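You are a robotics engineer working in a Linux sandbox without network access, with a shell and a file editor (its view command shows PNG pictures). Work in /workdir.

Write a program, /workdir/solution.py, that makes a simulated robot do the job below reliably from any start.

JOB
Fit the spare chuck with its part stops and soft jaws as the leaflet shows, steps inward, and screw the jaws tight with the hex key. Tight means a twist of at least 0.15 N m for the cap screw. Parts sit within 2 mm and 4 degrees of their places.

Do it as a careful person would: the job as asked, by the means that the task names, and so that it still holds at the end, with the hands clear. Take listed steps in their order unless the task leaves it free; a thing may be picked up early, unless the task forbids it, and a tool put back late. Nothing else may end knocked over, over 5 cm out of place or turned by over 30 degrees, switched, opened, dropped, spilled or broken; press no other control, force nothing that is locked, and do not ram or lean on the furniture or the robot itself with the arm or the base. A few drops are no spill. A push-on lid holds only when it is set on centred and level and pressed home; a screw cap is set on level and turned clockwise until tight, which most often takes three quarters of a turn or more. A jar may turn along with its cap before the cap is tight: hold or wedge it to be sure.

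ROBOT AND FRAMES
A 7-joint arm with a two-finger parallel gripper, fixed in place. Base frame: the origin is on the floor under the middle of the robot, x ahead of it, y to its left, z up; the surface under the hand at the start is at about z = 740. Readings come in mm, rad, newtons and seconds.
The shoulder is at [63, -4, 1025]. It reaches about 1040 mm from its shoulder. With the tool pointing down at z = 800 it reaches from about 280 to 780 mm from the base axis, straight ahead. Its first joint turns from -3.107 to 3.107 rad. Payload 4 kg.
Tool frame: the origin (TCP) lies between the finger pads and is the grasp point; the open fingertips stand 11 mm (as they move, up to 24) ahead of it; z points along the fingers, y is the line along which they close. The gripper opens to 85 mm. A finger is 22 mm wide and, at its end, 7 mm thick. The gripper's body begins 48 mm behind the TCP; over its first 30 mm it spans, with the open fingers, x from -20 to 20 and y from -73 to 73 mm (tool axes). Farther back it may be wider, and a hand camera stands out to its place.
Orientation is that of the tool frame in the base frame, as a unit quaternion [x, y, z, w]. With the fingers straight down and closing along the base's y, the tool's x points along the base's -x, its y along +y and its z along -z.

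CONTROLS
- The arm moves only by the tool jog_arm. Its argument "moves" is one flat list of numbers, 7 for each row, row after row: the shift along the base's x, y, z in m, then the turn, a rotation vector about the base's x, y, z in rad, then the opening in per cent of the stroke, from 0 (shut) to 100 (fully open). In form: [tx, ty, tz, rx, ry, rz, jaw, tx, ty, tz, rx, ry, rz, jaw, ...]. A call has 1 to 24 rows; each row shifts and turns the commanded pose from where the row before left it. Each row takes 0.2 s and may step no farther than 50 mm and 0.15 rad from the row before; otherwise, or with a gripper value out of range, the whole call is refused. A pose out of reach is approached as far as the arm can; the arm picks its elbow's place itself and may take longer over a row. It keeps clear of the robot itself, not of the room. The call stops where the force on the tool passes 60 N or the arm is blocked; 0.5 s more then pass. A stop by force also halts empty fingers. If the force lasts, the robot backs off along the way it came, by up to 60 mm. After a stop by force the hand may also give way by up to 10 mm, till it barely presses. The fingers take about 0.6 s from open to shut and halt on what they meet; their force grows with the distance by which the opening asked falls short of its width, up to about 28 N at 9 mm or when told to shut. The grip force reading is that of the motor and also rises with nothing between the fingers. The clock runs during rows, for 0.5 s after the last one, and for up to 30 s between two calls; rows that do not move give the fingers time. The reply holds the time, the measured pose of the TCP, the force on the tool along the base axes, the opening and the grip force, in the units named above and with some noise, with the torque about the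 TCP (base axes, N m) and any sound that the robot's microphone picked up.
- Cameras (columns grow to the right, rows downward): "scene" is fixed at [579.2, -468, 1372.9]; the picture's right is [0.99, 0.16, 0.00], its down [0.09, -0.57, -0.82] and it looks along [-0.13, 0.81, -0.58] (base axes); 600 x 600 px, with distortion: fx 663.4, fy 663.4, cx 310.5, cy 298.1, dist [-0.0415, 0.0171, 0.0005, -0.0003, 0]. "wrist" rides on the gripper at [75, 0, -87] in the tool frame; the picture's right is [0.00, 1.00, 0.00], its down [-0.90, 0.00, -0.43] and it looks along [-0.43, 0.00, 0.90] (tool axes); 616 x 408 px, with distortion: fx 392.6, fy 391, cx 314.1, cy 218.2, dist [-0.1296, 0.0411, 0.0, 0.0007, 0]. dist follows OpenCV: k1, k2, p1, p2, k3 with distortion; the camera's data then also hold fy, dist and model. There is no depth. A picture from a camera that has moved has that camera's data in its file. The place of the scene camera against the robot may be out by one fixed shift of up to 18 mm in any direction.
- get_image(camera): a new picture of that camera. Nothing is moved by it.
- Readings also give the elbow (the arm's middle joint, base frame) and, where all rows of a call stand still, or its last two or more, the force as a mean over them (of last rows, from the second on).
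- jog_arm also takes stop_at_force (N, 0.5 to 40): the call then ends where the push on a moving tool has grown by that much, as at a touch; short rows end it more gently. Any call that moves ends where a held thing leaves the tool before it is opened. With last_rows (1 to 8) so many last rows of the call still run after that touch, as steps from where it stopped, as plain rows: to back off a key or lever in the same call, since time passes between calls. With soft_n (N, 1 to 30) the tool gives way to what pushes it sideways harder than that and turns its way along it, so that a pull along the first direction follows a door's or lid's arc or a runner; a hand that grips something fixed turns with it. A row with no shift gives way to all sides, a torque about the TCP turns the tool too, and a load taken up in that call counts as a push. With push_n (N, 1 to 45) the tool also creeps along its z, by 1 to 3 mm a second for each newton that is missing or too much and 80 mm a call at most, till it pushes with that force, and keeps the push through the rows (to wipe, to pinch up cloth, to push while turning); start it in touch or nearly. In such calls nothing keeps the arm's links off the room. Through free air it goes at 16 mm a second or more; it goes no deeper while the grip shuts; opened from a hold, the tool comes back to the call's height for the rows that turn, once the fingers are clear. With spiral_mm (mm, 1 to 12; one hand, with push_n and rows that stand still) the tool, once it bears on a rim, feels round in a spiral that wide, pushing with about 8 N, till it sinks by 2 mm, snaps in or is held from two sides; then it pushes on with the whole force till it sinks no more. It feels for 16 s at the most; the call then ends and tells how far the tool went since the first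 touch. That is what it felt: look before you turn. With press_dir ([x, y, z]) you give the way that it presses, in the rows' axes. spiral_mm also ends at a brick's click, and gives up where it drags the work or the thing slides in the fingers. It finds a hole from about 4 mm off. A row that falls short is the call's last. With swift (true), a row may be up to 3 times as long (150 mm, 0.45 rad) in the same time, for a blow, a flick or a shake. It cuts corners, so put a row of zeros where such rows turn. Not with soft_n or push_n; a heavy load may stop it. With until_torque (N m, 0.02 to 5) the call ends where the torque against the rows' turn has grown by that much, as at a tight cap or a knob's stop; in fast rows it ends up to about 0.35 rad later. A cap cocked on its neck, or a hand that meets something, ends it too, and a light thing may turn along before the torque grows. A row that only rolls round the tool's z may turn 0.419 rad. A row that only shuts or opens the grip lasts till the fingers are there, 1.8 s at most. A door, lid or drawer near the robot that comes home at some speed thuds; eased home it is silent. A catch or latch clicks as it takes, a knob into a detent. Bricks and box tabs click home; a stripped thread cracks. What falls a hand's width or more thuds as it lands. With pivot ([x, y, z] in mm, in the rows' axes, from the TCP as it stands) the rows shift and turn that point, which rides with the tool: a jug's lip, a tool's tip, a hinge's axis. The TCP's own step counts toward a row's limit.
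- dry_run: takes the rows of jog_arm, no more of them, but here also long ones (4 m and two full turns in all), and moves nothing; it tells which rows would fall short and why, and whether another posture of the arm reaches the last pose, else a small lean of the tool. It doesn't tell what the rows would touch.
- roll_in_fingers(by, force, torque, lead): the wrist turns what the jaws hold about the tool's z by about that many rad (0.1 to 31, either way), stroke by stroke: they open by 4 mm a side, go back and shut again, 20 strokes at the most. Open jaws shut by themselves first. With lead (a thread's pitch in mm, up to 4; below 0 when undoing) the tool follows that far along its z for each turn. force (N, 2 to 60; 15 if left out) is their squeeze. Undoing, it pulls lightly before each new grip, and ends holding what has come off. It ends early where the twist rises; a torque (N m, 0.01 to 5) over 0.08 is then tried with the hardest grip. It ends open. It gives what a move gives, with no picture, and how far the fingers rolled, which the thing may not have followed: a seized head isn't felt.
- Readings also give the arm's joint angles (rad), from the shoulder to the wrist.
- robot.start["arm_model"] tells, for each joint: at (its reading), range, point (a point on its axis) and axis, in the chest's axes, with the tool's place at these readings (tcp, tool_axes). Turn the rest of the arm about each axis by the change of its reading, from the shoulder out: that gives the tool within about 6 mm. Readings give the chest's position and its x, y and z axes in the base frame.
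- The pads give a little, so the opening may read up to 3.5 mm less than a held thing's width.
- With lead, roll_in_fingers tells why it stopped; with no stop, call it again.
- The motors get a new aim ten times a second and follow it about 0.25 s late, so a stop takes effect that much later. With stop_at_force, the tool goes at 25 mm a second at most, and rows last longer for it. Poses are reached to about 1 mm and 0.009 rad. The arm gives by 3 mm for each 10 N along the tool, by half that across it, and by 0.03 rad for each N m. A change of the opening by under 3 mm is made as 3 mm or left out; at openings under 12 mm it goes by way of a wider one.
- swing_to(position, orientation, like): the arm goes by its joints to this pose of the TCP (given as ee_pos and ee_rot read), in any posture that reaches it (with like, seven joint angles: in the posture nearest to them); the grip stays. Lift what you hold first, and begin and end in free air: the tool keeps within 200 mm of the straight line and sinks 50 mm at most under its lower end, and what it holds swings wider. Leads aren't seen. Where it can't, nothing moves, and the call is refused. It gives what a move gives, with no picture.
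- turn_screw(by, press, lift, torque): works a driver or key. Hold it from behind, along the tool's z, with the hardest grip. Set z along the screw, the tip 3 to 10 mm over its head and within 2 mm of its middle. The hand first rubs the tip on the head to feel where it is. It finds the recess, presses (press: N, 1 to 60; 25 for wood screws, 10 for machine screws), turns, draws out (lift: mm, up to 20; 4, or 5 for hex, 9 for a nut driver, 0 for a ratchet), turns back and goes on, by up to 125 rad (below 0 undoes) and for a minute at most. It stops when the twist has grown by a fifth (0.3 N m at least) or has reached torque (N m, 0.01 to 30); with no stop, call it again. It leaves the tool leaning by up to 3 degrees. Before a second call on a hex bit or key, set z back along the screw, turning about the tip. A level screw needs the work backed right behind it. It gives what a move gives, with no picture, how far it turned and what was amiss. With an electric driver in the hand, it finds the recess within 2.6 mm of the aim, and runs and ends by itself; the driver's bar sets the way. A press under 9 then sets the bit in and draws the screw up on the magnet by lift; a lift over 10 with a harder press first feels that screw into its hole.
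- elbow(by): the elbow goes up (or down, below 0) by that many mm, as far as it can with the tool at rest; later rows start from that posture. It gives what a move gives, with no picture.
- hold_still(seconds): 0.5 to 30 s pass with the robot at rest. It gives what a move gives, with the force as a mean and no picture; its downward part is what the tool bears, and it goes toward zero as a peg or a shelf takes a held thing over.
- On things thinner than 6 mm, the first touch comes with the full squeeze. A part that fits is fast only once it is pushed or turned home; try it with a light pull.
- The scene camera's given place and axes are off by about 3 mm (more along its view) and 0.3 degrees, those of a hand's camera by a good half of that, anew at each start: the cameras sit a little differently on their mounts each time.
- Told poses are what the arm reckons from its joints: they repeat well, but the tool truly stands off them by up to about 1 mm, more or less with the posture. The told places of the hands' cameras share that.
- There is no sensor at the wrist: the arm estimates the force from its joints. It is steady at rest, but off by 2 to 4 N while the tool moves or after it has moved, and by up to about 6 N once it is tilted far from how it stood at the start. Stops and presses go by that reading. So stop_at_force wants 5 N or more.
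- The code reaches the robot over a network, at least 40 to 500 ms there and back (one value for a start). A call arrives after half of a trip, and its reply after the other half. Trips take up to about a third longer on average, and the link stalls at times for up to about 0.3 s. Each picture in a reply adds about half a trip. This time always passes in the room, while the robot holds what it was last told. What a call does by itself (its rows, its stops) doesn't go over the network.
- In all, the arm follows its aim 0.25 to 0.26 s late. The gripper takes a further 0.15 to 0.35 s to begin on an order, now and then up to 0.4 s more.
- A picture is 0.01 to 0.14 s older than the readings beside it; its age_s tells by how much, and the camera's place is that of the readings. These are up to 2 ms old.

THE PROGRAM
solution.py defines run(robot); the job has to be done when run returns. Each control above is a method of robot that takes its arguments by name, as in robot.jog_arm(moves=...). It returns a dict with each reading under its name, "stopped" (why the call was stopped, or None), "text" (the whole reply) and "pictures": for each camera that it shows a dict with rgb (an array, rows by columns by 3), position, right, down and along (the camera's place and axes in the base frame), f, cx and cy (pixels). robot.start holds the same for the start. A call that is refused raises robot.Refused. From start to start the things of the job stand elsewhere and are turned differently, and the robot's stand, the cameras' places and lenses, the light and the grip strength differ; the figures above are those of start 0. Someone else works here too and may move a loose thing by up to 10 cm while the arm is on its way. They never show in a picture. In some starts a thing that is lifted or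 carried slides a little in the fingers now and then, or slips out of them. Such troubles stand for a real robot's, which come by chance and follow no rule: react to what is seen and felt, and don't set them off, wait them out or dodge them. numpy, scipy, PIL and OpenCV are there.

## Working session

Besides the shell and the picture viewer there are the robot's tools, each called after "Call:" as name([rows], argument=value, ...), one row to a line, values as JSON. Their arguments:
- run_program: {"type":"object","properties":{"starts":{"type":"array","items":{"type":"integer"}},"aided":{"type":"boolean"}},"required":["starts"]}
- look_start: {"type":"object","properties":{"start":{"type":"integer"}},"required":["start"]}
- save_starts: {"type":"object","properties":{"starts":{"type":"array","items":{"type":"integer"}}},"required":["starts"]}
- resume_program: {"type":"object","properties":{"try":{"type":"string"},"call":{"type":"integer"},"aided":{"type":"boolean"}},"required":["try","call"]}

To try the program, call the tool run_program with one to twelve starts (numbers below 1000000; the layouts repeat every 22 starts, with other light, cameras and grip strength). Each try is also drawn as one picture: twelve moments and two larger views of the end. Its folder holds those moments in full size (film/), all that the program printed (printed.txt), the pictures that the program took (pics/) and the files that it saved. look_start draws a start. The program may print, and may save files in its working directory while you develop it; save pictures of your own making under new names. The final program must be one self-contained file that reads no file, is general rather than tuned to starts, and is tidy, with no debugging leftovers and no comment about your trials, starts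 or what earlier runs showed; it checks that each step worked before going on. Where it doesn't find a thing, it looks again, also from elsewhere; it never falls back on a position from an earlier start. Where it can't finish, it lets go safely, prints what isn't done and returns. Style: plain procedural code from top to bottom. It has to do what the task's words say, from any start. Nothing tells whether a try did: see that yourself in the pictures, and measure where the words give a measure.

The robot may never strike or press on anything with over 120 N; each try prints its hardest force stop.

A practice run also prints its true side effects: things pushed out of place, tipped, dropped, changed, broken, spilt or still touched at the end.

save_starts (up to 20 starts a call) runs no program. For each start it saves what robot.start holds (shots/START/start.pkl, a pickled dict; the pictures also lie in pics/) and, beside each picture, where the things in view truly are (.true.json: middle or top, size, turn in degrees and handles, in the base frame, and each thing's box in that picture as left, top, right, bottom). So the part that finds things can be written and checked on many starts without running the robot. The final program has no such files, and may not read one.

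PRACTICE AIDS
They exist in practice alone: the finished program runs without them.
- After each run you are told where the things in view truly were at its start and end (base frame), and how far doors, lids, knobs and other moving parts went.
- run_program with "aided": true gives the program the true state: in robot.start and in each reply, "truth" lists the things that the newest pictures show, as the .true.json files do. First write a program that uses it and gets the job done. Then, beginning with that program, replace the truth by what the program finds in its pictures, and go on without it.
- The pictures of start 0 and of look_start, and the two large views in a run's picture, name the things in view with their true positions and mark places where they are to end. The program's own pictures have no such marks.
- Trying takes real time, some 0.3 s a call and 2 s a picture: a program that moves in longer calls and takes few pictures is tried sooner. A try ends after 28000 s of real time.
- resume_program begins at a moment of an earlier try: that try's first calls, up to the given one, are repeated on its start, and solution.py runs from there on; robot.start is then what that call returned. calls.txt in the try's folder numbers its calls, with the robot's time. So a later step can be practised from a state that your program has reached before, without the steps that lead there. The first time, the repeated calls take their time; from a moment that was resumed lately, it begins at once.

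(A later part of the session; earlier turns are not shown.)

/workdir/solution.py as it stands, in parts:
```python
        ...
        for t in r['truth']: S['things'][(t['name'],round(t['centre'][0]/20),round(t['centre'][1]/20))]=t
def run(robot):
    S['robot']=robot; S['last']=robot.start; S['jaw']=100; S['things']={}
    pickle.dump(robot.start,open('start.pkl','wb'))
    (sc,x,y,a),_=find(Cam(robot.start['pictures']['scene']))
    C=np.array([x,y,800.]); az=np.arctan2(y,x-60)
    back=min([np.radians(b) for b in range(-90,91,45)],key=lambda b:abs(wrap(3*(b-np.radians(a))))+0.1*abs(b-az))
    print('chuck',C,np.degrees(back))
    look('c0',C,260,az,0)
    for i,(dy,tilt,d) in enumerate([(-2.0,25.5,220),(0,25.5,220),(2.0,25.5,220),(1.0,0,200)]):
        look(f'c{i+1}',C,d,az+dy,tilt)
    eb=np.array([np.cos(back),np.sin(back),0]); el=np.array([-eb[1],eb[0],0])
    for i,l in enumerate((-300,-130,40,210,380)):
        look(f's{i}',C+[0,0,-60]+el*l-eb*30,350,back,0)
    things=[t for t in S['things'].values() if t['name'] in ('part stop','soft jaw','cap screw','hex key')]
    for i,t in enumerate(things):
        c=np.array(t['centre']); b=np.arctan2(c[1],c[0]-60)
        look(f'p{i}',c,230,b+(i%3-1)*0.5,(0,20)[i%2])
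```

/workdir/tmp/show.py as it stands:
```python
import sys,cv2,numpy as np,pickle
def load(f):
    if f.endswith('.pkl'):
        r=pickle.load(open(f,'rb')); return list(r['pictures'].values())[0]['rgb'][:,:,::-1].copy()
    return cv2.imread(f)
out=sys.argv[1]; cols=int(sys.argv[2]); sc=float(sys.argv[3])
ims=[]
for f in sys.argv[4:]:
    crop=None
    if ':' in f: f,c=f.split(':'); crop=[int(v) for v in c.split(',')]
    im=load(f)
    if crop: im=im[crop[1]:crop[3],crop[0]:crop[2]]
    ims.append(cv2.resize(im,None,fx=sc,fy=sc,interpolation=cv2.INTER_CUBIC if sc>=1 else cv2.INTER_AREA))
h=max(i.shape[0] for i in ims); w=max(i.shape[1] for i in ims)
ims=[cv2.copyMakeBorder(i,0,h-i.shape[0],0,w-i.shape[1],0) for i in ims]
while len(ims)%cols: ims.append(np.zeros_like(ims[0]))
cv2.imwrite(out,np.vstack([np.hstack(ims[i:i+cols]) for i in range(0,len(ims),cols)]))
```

Call:
run_program(starts=[2,13], aided=true)

```text
start 2: the program ran to its end; ended at 86 s after 40 calls; force stops 0; side effects: none; picture: runs/007_start2/film.png
truly, at the start (base frame, mm): part stop middle [665.0, -266.0, 760.0], turned 50.0 degrees; soft jaw middle [537.0, -95.0, 755.0], turned 172.0 degrees; part stop middle [623.0, -356.0, 760.0], turned -96.0 degrees; soft jaw middle [449.0, -213.0, 755.0], turned 44.0 degrees; part stop middle [689.0, -369.0, 760.0], turned 82.0 degrees; soft jaw middle [565.0, -331.0, 755.0], turned -48.0 degrees; cap screw middle [107.0, -699.0, 745.0], turned -20.0 degrees; cap screw middle [383.0, -513.0, 761.0], turned 171.0 degrees; cap screw middle [250.0, -583.0, 745.0], turned 4.0 degrees; hex key middle [378.0, -623.0, 793.0], turned -123.0 degrees; screw block middle [191.0, -544.0, 753.0], turned -135.0 degrees; stop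 block middle [544.0, -191.0, 751.0], turned -135.0 degrees; key block middle [378.0, -623.0, 763.0], turned -123.0 degrees
truly, at the end (base frame, mm): part stop middle [665.0, -266.0, 760.0], turned 50.0 degrees; soft jaw middle [537.0, -95.0, 755.0], turned 172.0 degrees; part stop middle [623.0, -356.0, 760.0], turned -96.0 degrees; soft jaw middle [449.0, -213.0, 755.0], turned 44.0 degrees; part stop middle [689.0, -369.0, 760.0], turned 82.0 degrees; soft jaw middle [565.0, -331.0, 755.0], turned -48.0 degrees; cap screw middle [107.0, -699.0, 745.0], turned -20.0 degrees; cap screw middle [383.0, -513.0, 761.0], turned 171.0 degrees; cap screw middle [250.0, -583.0, 745.0], turned 4.0 degrees; hex key middle [378.0, -623.0, 793.0], turned -123.0 degrees; key block middle [378.0, -623.0, 763.0], turned -123.0 degrees; screw block middle [191.0, -544.0, 753.0], turned -135.0 degrees; leaflet middle [654.0, -614.0, 873.0], turned -142.0 degrees
-0.0019] F [0.0, 1.9, -0.8] q [-0.351, 0.351, 0.01, 1.761, 0.298, 0.637, -0.634] t 42.0 None
like [-0.048  0.553 -0.     1.425  0.392  0.862 -0.949]
swing [ 663.6 -118.7  979.2] err [-0.65 -0.95  0.34] [-0.0006  0.0033  0.0043] F [0.2, 1.9, -1.6] q [-0.044, 0.552, 0.014, 1.424, 0.379, 0.862, -0.93] t 44.8 None
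like [-0.264  0.701 -0.     1.512  0.468  0.618 -0.992]
swing [ 646.6 -242.1  879.2] err [ 0.52 -0.2   0.44] [-0.0009  0.0016  0.003 ] F [1.0, 2.7, 0.7] q [-0.255, 0.702, 0.021, 1.508, 0.438, 0.618, -0.963] t 47.4 None
like [-0.197  0.559 -0.     1.686  0.     0.799  0.   ]
swing [549.2 -97.4 877.3] err [ 0.33  0.22 -0.2 ] [ 0.0011 -0.0039  0.0001] F [-0.4, 0.2, -0.9] q [-0.201, 0.559, 0.0, 1.688, -0.002, 0.796, 0.003] t 51.4 None
like [-0.713  0.711 -0.     1.491 -0.46   0.627  0.982]
swing [ 592.9 -354.1  879.2] err [-0.29  0.07  0.04] [ 0.0025  0.0018 -0.0012] F [0.6, 0.6, -1.1] q [-0.726, 0.712, -0.019, 1.487, -0.435, 0.628, 0.962] t 55.4 None
like [-0.481  0.485 -0.     1.826  0.071  0.748 -0.569]
swing [ 455.7 -223.4  877.3] err [ 0.11 -0.26  0.4 ] [ 0.0006 -0.0039  0.0013] F [-0.6, 1.8, 1.0] q [-0.468, 0.483, 0.026, 1.827, 0.047, 0.747, -0.543] t 60.9 None
like [-0.531  0.785  0.     1.335 -0.     0.575  0.   ]
swing [ 663.  -353.7  879.2] err [-0.28 -0.07 -0.36] [0.0004 0.0029 0.0016] F [-0.5, 3.0, 0.2] q [-0.534, 0.785, -0.003, 1.333, 0.007, 0.579, -0.002] t 63.7 None
like [-0.594  0.804  0.     1.199 -0.055  1.055  0.539]
swing [ 577.4 -332.   877.3] err [-0.06 -0.41  0.3 ] [-0.002  -0.0013 -0.004 ] F [1.5, -0.9, -0.3] q [-0.597, 0.803, 0.0, 1.201, -0.052, 1.054, 0.536] t 66.4 None
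like [-1.364  0.798 -0.     1.364  0.433  0.66  -0.942]
swing [ 119.7 -671.6  864.2] err [-0.06  0.51 -0.46] [0.0008 0.0003 0.0032] F [0.6, -0.1, 0.6] q [-1.349, 0.798, 0.033, 1.367, 0.394, 0.651, -0.909] t 71.7 None
like [-1.009  0.798  0.     1.19  -0.     1.057  0.   ]
swing [ 389.6 -523.5  883.3] err [-0.01  0.4   0.  ] [-0.0045 -0.0014 -0.0009] F [0.4, 0.5, 1.0] q [-1.005, 0.794, 0.01, 1.197, -0.007, 1.049, 0.005] t 75.5 None
like [-1.421  0.639  0.     1.705 -0.577  0.51   1.132]
swing [ 228.  -562.3  864.2] err [-0.44  0.11  0.14] [ 0.0058 -0.0016 -0.0033] F [0.6, 1.4, 0.7] q [-1.429, 0.639, -0.005, 1.702, -0.569, 0.517, 1.126] t 79.8 None
like [-1.087  1.073  0.     0.506  0.048  1.478 -0.515]
swing [ 377.7 -635.4  915.3] err [-0.55 -0.4   0.1 ] [-0.001  -0.0057 -0.0014] F [-1.4, 1.6, -0.1] q [-1.089, 1.07, 0.012, 0.511, 0.033, 1.473, -0.508] t 85.7 None

start 13: the program ran to its end; ended at 100 s after 40 calls; force stops 0; side effects: none; picture: runs/007_start13/film.png
truly, at the start (base frame, mm): part stop middle [601.0, 270.0, 760.0], turned 177.0 degrees; soft jaw middle [603.0, 547.0, 755.0], turned 108.0 degrees; part stop middle [489.0, 229.0, 760.0], turned 105.0 degrees; soft jaw middle [727.0, 525.0, 755.0], turned 75.0 degrees; part stop middle [680.0, 236.0, 772.0], turned 157.0 degrees; soft jaw middle [789.0, 338.0, 755.0], turned 124.0 degrees; cap screw middle [513.0, 117.0, 745.0], turned -160.0 degrees; cap screw middle [494.0, 182.0, 745.0], turned 180.0 degrees; cap screw middle [663.0, -191.0, 745.0], turned -75.0 degrees; screw block middle [570.0, -100.0, 753.0], turned -90.0 degrees; hex key middle [746.0, -106.0, 793.0], turned -65.0 degrees
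truly, at the end (base frame, mm): part stop middle [601.0, 270.0, 760.0], turned 177.0 degrees; soft jaw middle [603.0, 547.0, 755.0], turned 108.0 degrees; part stop middle [489.0, 229.0, 760.0], turned 105.0 degrees; soft jaw middle [727.0, 525.0, 755.0], turned 75.0 degrees; part stop middle [680.0, 236.0, 772.0], turned 157.0 degrees; soft jaw middle [789.0, 338.0, 755.0], turned 124.0 degrees; cap screw middle [513.0, 117.0, 745.0], turned -160.0 degrees; cap screw middle [494.0, 182.0, 745.0], turned 180.0 degrees; cap screw middle [663.0, -191.0, 745.0], turned -75.0 degrees; hex key middle [746.0, -106.0, 793.0], turned -65.0 degrees; key block middle [746.0, -106.0, 763.0], turned -65.0 degrees; screw block middle [570.0, -100.0, 753.0], turned -90.0 degrees; leaflet middle [952.0, 135.0, 873.0], turned -87.0 degrees; steel parts dish middle [1010.0, -350.0, 761.0], turned -90.0 degrees
.96] [ 0.0009 -0.     -0.0039] F [-2.6, -1.4, -0.7] q [0.726, 0.634, 0.024, 1.279, 0.346, 0.913, -0.883] t 43.7 None
like [ 0.908  1.002  0.     0.548  0.358  1.322 -0.95 ]
swing [604.8 527.5 979.2] err [-0.52  0.   -0.46] [-0.0054 -0.0039 -0.0033] F [-2.7, -0.9, 0.1] q [0.92, 1.005, 0.045, 0.539, 0.321, 1.326, -0.941] t 46.8 None
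like [ 0.631  0.599 -0.     1.721  0.556  0.531 -1.111]
swing [570.8 271.1 879.2] err [0.05 0.28 0.04] [ 0.0021 -0.0001  0.0007] F [-1.1, -1.8, -1.2] q [0.642, 0.599, 0.019, 1.721, 0.534, 0.524, -1.091] t 51.0 None
like [ 0.789  1.212 -0.     0.318  0.     1.514  0.   ]
swing [580.  523.9 877.3] err [-0.04 -0.07 -0.1 ] [-0.0045 -0.0027  0.0018] F [0.0, 0.5, -0.9] q [0.782, 1.222, -0.054, 0.298, 0.056, 1.529, -0.007] t 55.8 None
like [ 0.265  0.404 -0.     2.104 -0.808  0.407  1.44 ]
swing [472.5 203.8 879.2] err [ 0.25 -0.07  0.24] [0.0043 0.0028 0.005 ] F [-1.6, -1.1, -1.0] q [0.25, 0.407, -0.009, 2.1, -0.799, 0.417, 1.44] t 61.5 None
like [ 0.679  1.151  0.     0.456  0.048  1.451 -0.516]
swing [633.2 443.6 877.3] err [-0.05  0.04  0.2 ] [0.0038 0.0006 0.0018] F [-1.1, 0.2, -1.3] q [0.682, 1.148, 0.035, 0.457, 0.012, 1.449, -0.503] t 68.2 None
like [ 0.364  0.639  0.     1.59  -0.     0.467  0.   ]
swing [651.8 225.3 891.2] err [0.5  0.03 0.34] [ 0.0001  0.0031 -0.0028] F [-2.8, -1.7, -0.5] q [0.347, 0.641, -0.021, 1.583, 0.026, 0.473, -0.021] t 72.3 None
like [ 0.422  1.149  0.     0.459 -0.048  1.449  0.516]
swing [714.7 310.1 877.3] err [ 0.38  0.38 -0.6 ] [ 0.0012 -0.0013 -0.0015] F [-0.3, 0.6, -0.7] q [0.41, 1.15, -0.044, 0.461, -0.009, 1.445, 0.506] t 76.4 None
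like [ 0.49   0.411  0.     2.176  0.959  0.362 -1.614]
swing [483.7 124.4 864.2] err [ 0.15 -0.18  0.44] [0.002  0.0005 0.003 ] F [-1.6, -0.7, -1.0] q [0.501, 0.408, 0.023, 2.176, 0.934, 0.349, -1.58] t 83.7 None
like [ 0.397  0.546  0.     1.753 -0.     0.745  0.   ]
swing [505.4 186.8 867.3] err [ 0.16  0.1  -0.3 ] [-0.0024 -0.0038 -0.0001] F [-0.9, -0.7, -0.8] q [0.393, 0.545, -0.005, 1.756, 0.009, 0.74, -0.005] t 89.4 None
like [-0.466  0.672  0.     1.634 -0.54   0.539  1.085]
swing [ 633.4 -196.8  864.2] err [-0.19 -0.51  0.14] [ 0.0003  0.0002 -0.0042] F [-1.9, -0.3, -0.7] q [-0.475, 0.672, -0.009, 1.635, -0.531, 0.538, 1.077] t 93.8 None
like [-0.141  1.048  0.     0.56   0.048  1.449 -0.516]
swing [ 755.8 -113.5  915.3] err [-0.45  0.34 -0.3 ] [ 0.0027 -0.0014 -0.0008] F [-1.7, -0.4, -0.9] q [-0.136, 1.042, 0.035, 0.571, 0.012, 1.442, -0.504] t 99.6 None
```

```bash
cd /workdir; ls runs; cut -c1-200 runs/*_start13/printed.txt | head -24
```

```text
002_start1
004_start0
005_start0
006_start0
007_start13
007_start2
chuck [665.  147.5 800. ] 0.0
like [ 0.239  0.48  -0.     1.661  0.     0.554  0.   ]
swing [635.7 140.4 949.2] err [-0.09 -0.05  0.04] [-0.0021 -0.0034 -0.0013] F [-2.1, 0.1, -1.6] q [0.232, 0.48, -0.009, 1.663, 0.016, 0.55, -0.012] t 8.4 None
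like [ 2.100e-01  8.370e-01  0.000e+00  1.011e+00  1.000e-03  1.294e+00
 -1.971e+00]
swing [661.3 128.1 911.5] err [ 0.23  0.31 -0.32] [0.0012 0.0055 0.0059] F [-1.0, 0.7, 0.0] q [0.222, 0.841, 0.035, 1.004, -0.028, 1.302, -1.948] t 15.2 None
like [ 0.239  0.916  0.     0.849 -0.     1.377  0.   ]
swing [684.2 152.2 911.5] err [ 0.4   0.02 -0.22] [-0.0004  0.0027 -0.0006] F [-0.8, -0.2, -1.0] q [0.237, 0.92, 0.002, 0.84, -0.002, 1.384, 0.002] t 22.1 None
like [ 2.680e-01  8.370e-01 -0.000e+00  1.011e+00 -1.000e-03  1.294e+00
  1.971e+00]
swing [652.8 163.  911.5] err [ 0.45  0.09 -0.32] [-0.0023 -0.004  -0.0043] F [-1.1, 0.1, 0.0] q [0.251, 0.836, -0.037, 1.014, 0.031, 1.288, 1.951] t 28.9 None
like [-0.013  0.744 -0.     1.385 -0.533  0.937  1.556]
swing [655.2 119.  889.2] err [ 0.32 -0.27  0.14] [0.0028 0.0019 0.0001] F [-2.6, -0.7, -0.6] q [-0.021, 0.745, -0.005, 1.382, -0.531, 0.939, 1.557] t 31.7 None
like [-0.355  0.402  0.     1.681 -0.249  0.653  0.522]
swing [ 604.8 -152.5  979.2] err [-0.32 -0.1  -0.06] [ 0.0035 -0.002   0.0028] F [-2.3, -1.0, -0.1] q [-0.365, 0.401, -0.005, 1.682, -0.257, 0.653, 0.536] t 35.9 None
like [ 0.043  0.346  0.     1.768  0.033  0.582 -0.066]
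swing [604.8  17.5 979.2] err [-0.42  0.3  -0.46] [ 0.0039 -0.002   0.0009] F [-2.1, -2.4, -0.4] q [0.037, 0.344, -0.002, 1.772, 0.026, 0.578, -0.058] t 38.8 None
like [ 0.428  0.43  -0.     1.636  0.286  0.686 -0.614]
swing [604.8 187.5 979.2] err [-0.02  0.5   0.44] [ 0.0024 -0.     -0.0015] F [-2.4, -2.0, -1.5] q [0.435, 0.428, 0.016, 1.635, 0.269, 0.682, -0.6] t 41.6 None
like [ 0.715  0.633  0.     1.281  0.365  0.914 -0.894]
swing [604.8 357.5 979.2] err [-0.02  0.1  -0.96] [ 0.0009 -0.     -0.0039] F [-2.6, -1.4, -0.7] q [0.726, 0.634, 0.024, 1.279, 0.346, 0.913, -0.883] t 43.7 None
like [ 0.908  1.002  0.     0.548  0.358  1.322 -0.95 ]
swing [604.8 527.5 979.2] err [-0.52  0.   -0.46] [-0.0054 -0.0039 -0.0033] F [-2.7, -0.9, 0.1] q [0.92, 1.005, 0.045, 0.539, 0.321, 1.326, -0.941] t 46.8 None
like [ 0.631  0.599 -0.     1.721  0.556  0.531 -1.111]
```

```bash
cd /workdir; sed -i 's/^def run(robot):/import builtins\ndef print(*a): builtins.print(*a,file=open("log.txt","a"))\ndef run(robot):/' solution.py
```

```text
(no output)
```

Call:
run_program(starts=[0,1,3,5,8,10,11,15,17,18], aided=true)

```text
start 0: the program ran to its end; ended at 102 s after 40 calls; force stops 0; side effects: none; picture: runs/008_start0/film.png
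truly, at the start (base frame, mm): part stop middle [428.0, 301.0, 760.0], turned -2.0 degrees; soft jaw middle [418.0, 507.0, 755.0], turned -5.0 degrees; part stop middle [461.0, 181.0, 760.0], turned 134.0 degrees; soft jaw middle [305.0, 325.0, 755.0], turned 65.0 degrees; part stop middle [488.0, 407.0, 760.0], turned 87.0 degrees; soft jaw middle [622.0, 421.0, 755.0], turned 132.0 degrees; cap screw middle [572.0, 44.0, 745.0], turned -33.0 degrees; cap screw middle [720.0, 164.0, 745.0], turned 86.0 degrees; cap screw middle [489.0, 213.0, 745.0], turned -165.0 degrees; stop block middle [332.0, 403.0, 751.0], turned -45.0 degrees; hex key middle [782.0, 270.0, 793.0], turned -33.0 degrees; key block middle [782.0, 270.0, 763.0], turned -33.0 degrees
truly, at the end (base frame, mm): part stop middle [428.0, 301.0, 760.0], turned -2.0 degrees; soft jaw middle [418.0, 507.0, 755.0], turned -5.0 degrees; part stop middle [461.0, 181.0, 760.0], turned 134.0 degrees; soft jaw middle [305.0, 325.0, 755.0], turned 65.0 degrees; part stop middle [488.0, 407.0, 760.0], turned 87.0 degrees; soft jaw middle [622.0, 421.0, 755.0], turned 132.0 degrees; cap screw middle [572.0, 44.0, 745.0], turned -33.0 degrees; cap screw middle [720.0, 164.0, 745.0], turned 86.0 degrees; cap screw middle [489.0, 213.0, 745.0], turned -165.0 degrees; hex key middle [782.0, 270.0, 793.0], turned -33.0 degrees; key block middle [782.0, 270.0, 763.0], turned -33.0 degrees; screw block middle [686.0, 50.0, 753.0], turned -45.0 degrees; leaflet middle [747.0, 568.0, 873.0], turned -53.0 degrees

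start 1: the program ran to its end; ended at 83 s after 38 calls; force stops 0; side effects: none; picture: runs/008_start1/film.png
truly, at the start (base frame, mm): part stop middle [449.0, 71.0, 760.0], turned 45.0 degrees; soft jaw middle [605.0, 267.0, 755.0], turned 123.0 degrees; part stop middle [528.0, 433.0, 760.0], turned -66.0 degrees; soft jaw middle [389.0, 360.0, 755.0], turned 54.0 degrees; part stop middle [509.0, 380.0, 760.0], turned 175.0 degrees; soft jaw middle [528.0, 5.0, 755.0], turned 171.0 degrees; cap screw middle [590.0, -39.0, 745.0], turned 166.0 degrees; cap screw middle [643.0, -83.0, 745.0], turned -72.0 degrees; cap screw middle [722.0, -142.0, 745.0], turned -10.0 degrees; stop block middle [474.0, 191.0, 751.0], turned -45.0 degrees
truly, at the end (base frame, mm): part stop middle [449.0, 71.0, 760.0], turned 45.0 degrees; soft jaw middle [605.0, 267.0, 755.0], turned 123.0 degrees; part stop middle [528.0, 433.0, 760.0], turned -66.0 degrees; soft jaw middle [389.0, 360.0, 755.0], turned 54.0 degrees; part stop middle [509.0, 380.0, 760.0], turned 175.0 degrees; soft jaw middle [528.0, 5.0, 755.0], turned 171.0 degrees; cap screw middle [590.0, -39.0, 745.0], turned 166.0 degrees; cap screw middle [643.0, -83.0, 745.0], turned -72.0 degrees; cap screw middle [722.0, -142.0, 745.0], turned -10.0 degrees; screw block middle [827.0, -162.0, 753.0], turned -45.0 degrees; hex key middle [989.0, -23.0, 793.0], turned -24.0 degrees; key block middle [989.0, -23.0, 763.0], turned -24.0 degrees; stop block middle [474.0, 191.0, 751.0], turned -45.0 degrees

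start 3: the program ran to its end; ended at 96 s after 39 calls; force stops 0; side effects: none; picture: runs/008_start3/film.png
truly, at the start (base frame, mm): part stop middle [314.0, 630.0, 760.0], turned -102.0 degrees; soft jaw middle [255.0, 589.0, 755.0], turned -135.0 degrees; part stop middle [241.0, 754.0, 760.0], turned -40.0 degrees; soft jaw middle [376.0, 592.0, 755.0], turned -30.0 degrees; part stop middle [216.0, 456.0, 760.0], turned 32.0 degrees; soft jaw middle [140.0, 398.0, 755.0], turned -114.0 degrees; cap screw middle [578.0, 150.0, 745.0], turned -88.0 degrees; cap screw middle [368.0, 248.0, 745.0], turned -13.0 degrees; cap screw middle [482.0, 272.0, 745.0], turned -66.0 degrees; stop block middle [120.0, 544.0, 751.0], turned -45.0 degrees
truly, at the end (base frame, mm): part stop middle [314.0, 630.0, 760.0], turned -102.0 degrees; soft jaw middle [255.0, 589.0, 755.0], turned -135.0 degrees; part stop middle [241.0, 754.0, 760.0], turned -40.0 degrees; soft jaw middle [376.0, 592.0, 755.0], turned -30.0 degrees; part stop middle [216.0, 456.0, 760.0], turned 32.0 degrees; soft jaw middle [140.0, 398.0, 755.0], turned -114.0 degrees; cap screw middle [578.0, 150.0, 745.0], turned -88.0 degrees; cap screw middle [368.0, 248.0, 745.0], turned -13.0 degrees; cap screw middle [482.0, 272.0, 745.0], turned -66.0 degrees; hex key middle [618.0, 323.0, 793.0], turned -15.0 degrees; key block middle [618.0, 323.0, 763.0], turned -15.0 degrees; screw block middle [474.0, 191.0, 753.0], turned -45.0 degrees; leaflet middle [639.0, 592.0, 873.0], turned -38.0 degrees; steel parts dish middle [962.0, 325.0, 761.0], turned -45.0 degrees

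start 5: the program ran to its end; ended at 109 s after 40 calls; force stops 0; side effects: none; picture: runs/008_start5/film.png
truly, at the start (base frame, mm): part stop middle [416.0, 528.0, 760.0], turned 23.0 degrees; soft jaw middle [663.0, 474.0, 755.0], turned -128.0 degrees; part stop middle [436.0, 312.0, 760.0], turned 67.0 degrees; soft jaw middle [466.0, 579.0, 755.0], turned 175.0 degrees; part stop middle [481.0, 352.0, 760.0], turned -94.0 degrees; soft jaw middle [673.0, 374.0, 755.0], turned -141.0 degrees; cap screw middle [439.0, -44.0, 745.0], turned 166.0 degrees; cap screw middle [539.0, -35.0, 767.0], turned -53.0 degrees; cap screw middle [586.0, -159.0, 745.0], turned -175.0 degrees; screw block middle [524.0, 8.0, 753.0], turned -71.0 degrees; hex key middle [704.0, 20.0, 793.0], turned -120.0 degrees; key block middle [704.0, 20.0, 763.0], turned -120.0 degrees
truly, at the end (base frame, mm): part stop middle [416.0, 528.0, 760.0], turned 23.0 degrees; soft jaw middle [663.0, 474.0, 755.0], turned -128.0 degrees; part stop middle [436.0, 312.0, 760.0], turned 67.0 degrees; soft jaw middle [466.0, 579.0, 755.0], turned 175.0 degrees; part stop middle [481.0, 352.0, 760.0], turned -94.0 degrees; soft jaw middle [673.0, 374.0, 755.0], turned -141.0 degrees; cap screw middle [439.0, -44.0, 745.0], turned 166.0 degrees; cap screw middle [539.0, -35.0, 767.0], turned -53.0 degrees; cap screw middle [586.0, -159.0, 745.0], turned -175.0 degrees; hex key middle [704.0, 20.0, 793.0], turned -120.0 degrees; key block middle [704.0, 20.0, 763.0], turned -120.0 degrees; screw block middle [524.0, 8.0, 753.0], turned -71.0 degrees; leaflet middle [957.0, 264.0, 873.0], turned -87.0 degrees; steel parts dish middle [960.0, -300.0, 761.0], turned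 -90.0 degrees

start 8: the program ran to its end; ended at 84 s after 40 calls; force stops 0; side effects: none; picture: runs/008_start8/film.png
truly, at the start (base frame, mm): part stop middle [391.0, 584.0, 760.0], turned 25.0 degrees; soft jaw middle [264.0, 756.0, 755.0], turned 164.0 degrees; part stop middle [173.0, 721.0, 760.0], turned -151.0 degrees; soft jaw middle [266.0, 291.0, 755.0], turned 105.0 degrees; part stop middle [445.0, 470.0, 772.0], turned 34.0 degrees; soft jaw middle [306.0, 498.0, 755.0], turned 155.0 degrees; cap screw middle [307.0, 342.0, 745.0], turned -179.0 degrees; cap screw middle [559.0, 5.0, 745.0], turned 153.0 degrees; cap screw middle [605.0, 142.0, 745.0], turned -78.0 degrees; stop block middle [191.0, 474.0, 751.0], turned -45.0 degrees
truly, at the end (base frame, mm): part stop middle [391.0, 584.0, 760.0], turned 25.0 degrees; soft jaw middle [266.0, 291.0, 755.0], turned 105.0 degrees; part stop middle [445.0, 470.0, 772.0], turned 34.0 degrees; soft jaw middle [306.0, 498.0, 755.0], turned 155.0 degrees; cap screw middle [307.0, 342.0, 745.0], turned -179.0 degrees; cap screw middle [559.0, 5.0, 745.0], turned 153.0 degrees; cap screw middle [605.0, 142.0, 745.0], turned -78.0 degrees; hex key middle [649.0, 273.0, 793.0], turned -48.0 degrees; key block middle [649.0, 273.0, 763.0], turned -48.0 degrees; leaflet middle [715.0, 475.0, 873.0], turned -42.0 degrees; screw block middle [544.0, 120.0, 753.0], turned -45.0 degrees; steel parts dish middle [1032.0, 255.0, 761.0], turned -45.0 degrees

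start 10: the program ran to its end; ended at 99 s after 40 calls; force stops 0; side effects: none; picture: runs/008_start10/film.png
truly, at the start (base frame, mm): part stop middle [166.0, 710.0, 760.0], turned 68.0 degrees; soft jaw middle [160.0, 799.0, 755.0], turned 24.0 degrees; part stop middle [239.0, 423.0, 760.0], turned -60.0 degrees; soft jaw middle [309.0, 772.0, 755.0], turned 138.0 degrees; part stop middle [231.0, 545.0, 748.0], turned -135.0 degrees; soft jaw middle [280.0, 658.0, 755.0], turned -37.0 degrees; cap screw middle [269.0, 375.0, 745.0], turned -155.0 degrees; cap screw middle [508.0, 430.0, 745.0], turned 57.0 degrees; cap screw middle [390.0, 374.0, 745.0], turned -70.0 degrees; hex key middle [546.0, 320.0, 793.0], turned -14.0 degrees; screw block middle [474.0, 262.0, 753.0], turned -45.0 degrees; key block middle [546.0, 320.0, 763.0], turned -14.0 degrees
truly, at the end (base frame, mm): part stop middle [166.0, 710.0, 760.0], turned 68.0 degrees; soft jaw middle [160.0, 799.0, 755.0], turned 24.0 degrees; part stop middle [239.0, 423.0, 760.0], turned -60.0 degrees; soft jaw middle [309.0, 772.0, 755.0], turned 138.0 degrees; part stop middle [231.0, 545.0, 748.0], turned -135.0 degrees; soft jaw middle [280.0, 658.0, 755.0], turned -37.0 degrees; cap screw middle [269.0, 375.0, 745.0], turned -155.0 degrees; cap screw middle [508.0, 430.0, 745.0], turned 57.0 degrees; cap screw middle [390.0, 374.0, 745.0], turned -70.0 degrees; hex key middle [546.0, 320.0, 793.0], turned -14.0 degrees; key block middle [546.0, 320.0, 763.0], turned -14.0 degrees; screw block middle [474.0, 262.0, 753.0], turned -45.0 degrees; leaflet middle [609.0, 621.0, 873.0], turned -29.0 degrees; steel parts dish middle [962.0, 396.0, 761.0], turned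 -45.0 degrees

start 11: the program ran to its end; ended at 92 s after 40 calls; force stops 0; side effects: none; picture: runs/008_start11/film.png
truly, at the start (base frame, mm): part stop middle [495.0, 267.0, 760.0], turned 153.0 degrees; soft jaw middle [783.0, 394.0, 755.0], turned -120.0 degrees; part stop middle [623.0, 411.0, 760.0], turned 127.0 degrees; soft jaw middle [731.0, 327.0, 755.0], turned 173.0 degrees; part stop middle [686.0, 372.0, 760.0], turned -163.0 degrees; soft jaw middle [579.0, 344.0, 755.0], turned -153.0 degrees; cap screw middle [542.0, -168.0, 745.0], turned 155.0 degrees; cap screw middle [608.0, 62.0, 745.0], turned -170.0 degrees; cap screw middle [530.0, 147.0, 745.0], turned 78.0 degrees; screw block middle [570.0, -50.0, 753.0], turned -90.0 degrees; hex key middle [744.0, -85.0, 793.0], turned -107.0 degrees
truly, at the end (base frame, mm): part stop middle [495.0, 267.0, 760.0], turned 153.0 degrees; soft jaw middle [783.0, 394.0, 755.0], turned -120.0 degrees; part stop middle [623.0, 411.0, 760.0], turned 127.0 degrees; soft jaw middle [731.0, 327.0, 755.0], turned 173.0 degrees; part stop middle [686.0, 372.0, 760.0], turned -163.0 degrees; soft jaw middle [579.0, 344.0, 755.0], turned -153.0 degrees; cap screw middle [542.0, -168.0, 745.0], turned 155.0 degrees; cap screw middle [608.0, 62.0, 745.0], turned -170.0 degrees; cap screw middle [530.0, 147.0, 745.0], turned 78.0 degrees; hex key middle [744.0, -85.0, 793.0], turned -107.0 degrees; key block middle [744.0, -85.0, 763.0], turned -107.0 degrees; screw block middle [570.0, -50.0, 753.0], turned -90.0 degrees; steel parts dish middle [1010.0, -300.0, 761.0], turned -90.0 degrees; leaflet middle [968.0, 213.0, 873.0], turned -99.0 degrees

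start 15: the program ran to its end; ended at 84 s after 39 calls; force stops 0; side effects: none; picture: runs/008_start15/film.png
truly, at the start (base frame, mm): part stop middle [282.0, 744.0, 760.0], turned -21.0 degrees; soft jaw middle [-19.0, 591.0, 755.0], turned 104.0 degrees; part stop middle [149.0, 615.0, 760.0], turned 100.0 degrees; soft jaw middle [309.0, 437.0, 755.0], turned -105.0 degrees; part stop middle [144.0, 569.0, 760.0], turned 114.0 degrees; soft jaw middle [22.0, 710.0, 755.0], turned 109.0 degrees; cap screw middle [382.0, 473.0, 745.0], turned -89.0 degrees; cap screw middle [476.0, 466.0, 745.0], turned -130.0 degrees; cap screw middle [310.0, 511.0, 745.0], turned -123.0 degrees; stop block middle [50.0, 520.0, 751.0], turned 0.0 degrees
truly, at the end (base frame, mm): part stop middle [282.0, 744.0, 760.0], turned -21.0 degrees; soft jaw middle [-19.0, 591.0, 755.0], turned 104.0 degrees; part stop middle [149.0, 615.0, 760.0], turned 100.0 degrees; soft jaw middle [309.0, 437.0, 755.0], turned -105.0 degrees; part stop middle [144.0, 569.0, 760.0], turned 114.0 degrees; soft jaw middle [22.0, 710.0, 755.0], turned 109.0 degrees; cap screw middle [382.0, 473.0, 745.0], turned -89.0 degrees; cap screw middle [476.0, 466.0, 745.0], turned -130.0 degrees; cap screw middle [310.0, 511.0, 745.0], turned -123.0 degrees; hex key middle [500.0, 628.0, 793.0], turned -3.0 degrees; key block middle [500.0, 628.0, 763.0], turned -3.0 degrees; screw block middle [550.0, 520.0, 753.0], turned 0.0 degrees; leaflet middle [344.0, 899.0, 873.0], turned 1.0 degrees

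start 17: the program ran to its end; ended at 91 s after 40 calls; force stops 0; side effects: none; picture: runs/008_start17/film.png
truly, at the start (base frame, mm): part stop middle [378.0, 576.0, 760.0], turned -171.0 degrees; soft jaw middle [309.0, 563.0, 755.0], turned -119.0 degrees; part stop middle [257.0, 440.0, 760.0], turned -81.0 degrees; soft jaw middle [490.0, 572.0, 755.0], turned -146.0 degrees; part stop middle [522.0, 403.0, 772.0], turned -15.0 degrees; soft jaw middle [273.0, 347.0, 755.0], turned -3.0 degrees; cap screw middle [638.0, 200.0, 745.0], turned 34.0 degrees; cap screw middle [453.0, 308.0, 745.0], turned -96.0 degrees; cap screw middle [724.0, 87.0, 745.0], turned -178.0 degrees; stop block middle [191.0, 545.0, 751.0], turned -45.0 degrees
truly, at the end (base frame, mm): part stop middle [378.0, 576.0, 760.0], turned -171.0 degrees; soft jaw middle [309.0, 563.0, 755.0], turned -119.0 degrees; part stop middle [257.0, 440.0, 760.0], turned -81.0 degrees; soft jaw middle [490.0, 572.0, 755.0], turned -146.0 degrees; part stop middle [522.0, 403.0, 772.0], turned -15.0 degrees; soft jaw middle [273.0, 347.0, 755.0], turned -3.0 degrees; cap screw middle [638.0, 200.0, 745.0], turned 34.0 degrees; cap screw middle [453.0, 308.0, 745.0], turned -96.0 degrees; cap screw middle [724.0, 87.0, 745.0], turned -178.0 degrees; hex key middle [664.0, 336.0, 793.0], turned -18.0 degrees; key block middle [664.0, 336.0, 763.0], turned -18.0 degrees; screw block middle [544.0, 191.0, 753.0], turned -45.0 degrees; leaflet middle [605.0, 702.0, 873.0], turned -54.0 degrees

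start 18: the program ran to its end; ended at 83 s after 40 calls; force stops 0; side effects: none; picture: runs/008_start18/film.png
truly, at the start (base frame, mm): part stop middle [829.0, 400.0, 760.0], turned -42.0 degrees; soft jaw middle [675.0, 352.0, 755.0], turned 150.0 degrees; part stop middle [756.0, 422.0, 760.0], turned -121.0 degrees; soft jaw middle [502.0, 352.0, 755.0], turned 62.0 degrees; part stop middle [472.0, 497.0, 760.0], turned 168.0 degrees; soft jaw middle [516.0, 207.0, 755.0], turned 144.0 degrees; cap screw middle [724.0, -33.0, 745.0], turned -91.0 degrees; cap screw middle [647.0, -18.0, 745.0], turned 27.0 degrees; cap screw middle [504.0, -133.0, 745.0], turned -18.0 degrees; stop block middle [570.0, 400.0, 751.0], turned -90.0 degrees
truly, at the end (base frame, mm): part stop middle [829.0, 400.0, 760.0], turned -42.0 degrees; soft jaw middle [675.0, 352.0, 755.0], turned 150.0 degrees; soft jaw middle [516.0, 207.0, 755.0], turned 144.0 degrees; cap screw middle [724.0, -33.0, 745.0], turned -91.0 degrees; cap screw middle [647.0, -18.0, 745.0], turned 27.0 degrees; cap screw middle [504.0, -133.0, 745.0], turned -18.0 degrees; hex key middle [704.0, -158.0, 793.0], turned -58.0 degrees; key block middle [704.0, -158.0, 763.0], turned -58.0 degrees; screw block middle [570.0, -100.0, 753.0], turned -90.0 degrees; leaflet middle [922.0, 45.0, 873.0], turned -93.0 degrees
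```

```bash
cd /workdir; grep -E 'REFUSED|no posture' runs/*/log.txt; d=runs/007_start13; python3 tmp/show.py tmp/b.png 3 1 $d/c0.pkl $d/c1.pkl $d/c4.pkl $d/s0.pkl $d/s1.pkl $d/s2.pkl $d/s3.pkl $d/s4.pkl $d/p4.pkl
```

```text
runs/008_start1/log.txt:no posture [834.78576324 -25.13072336 915.29776045]
runs/008_start15/log.txt:REFUSED it found no way there; nothing moved
runs/008_start3/log.txt:REFUSED it found no way there; nothing moved
```

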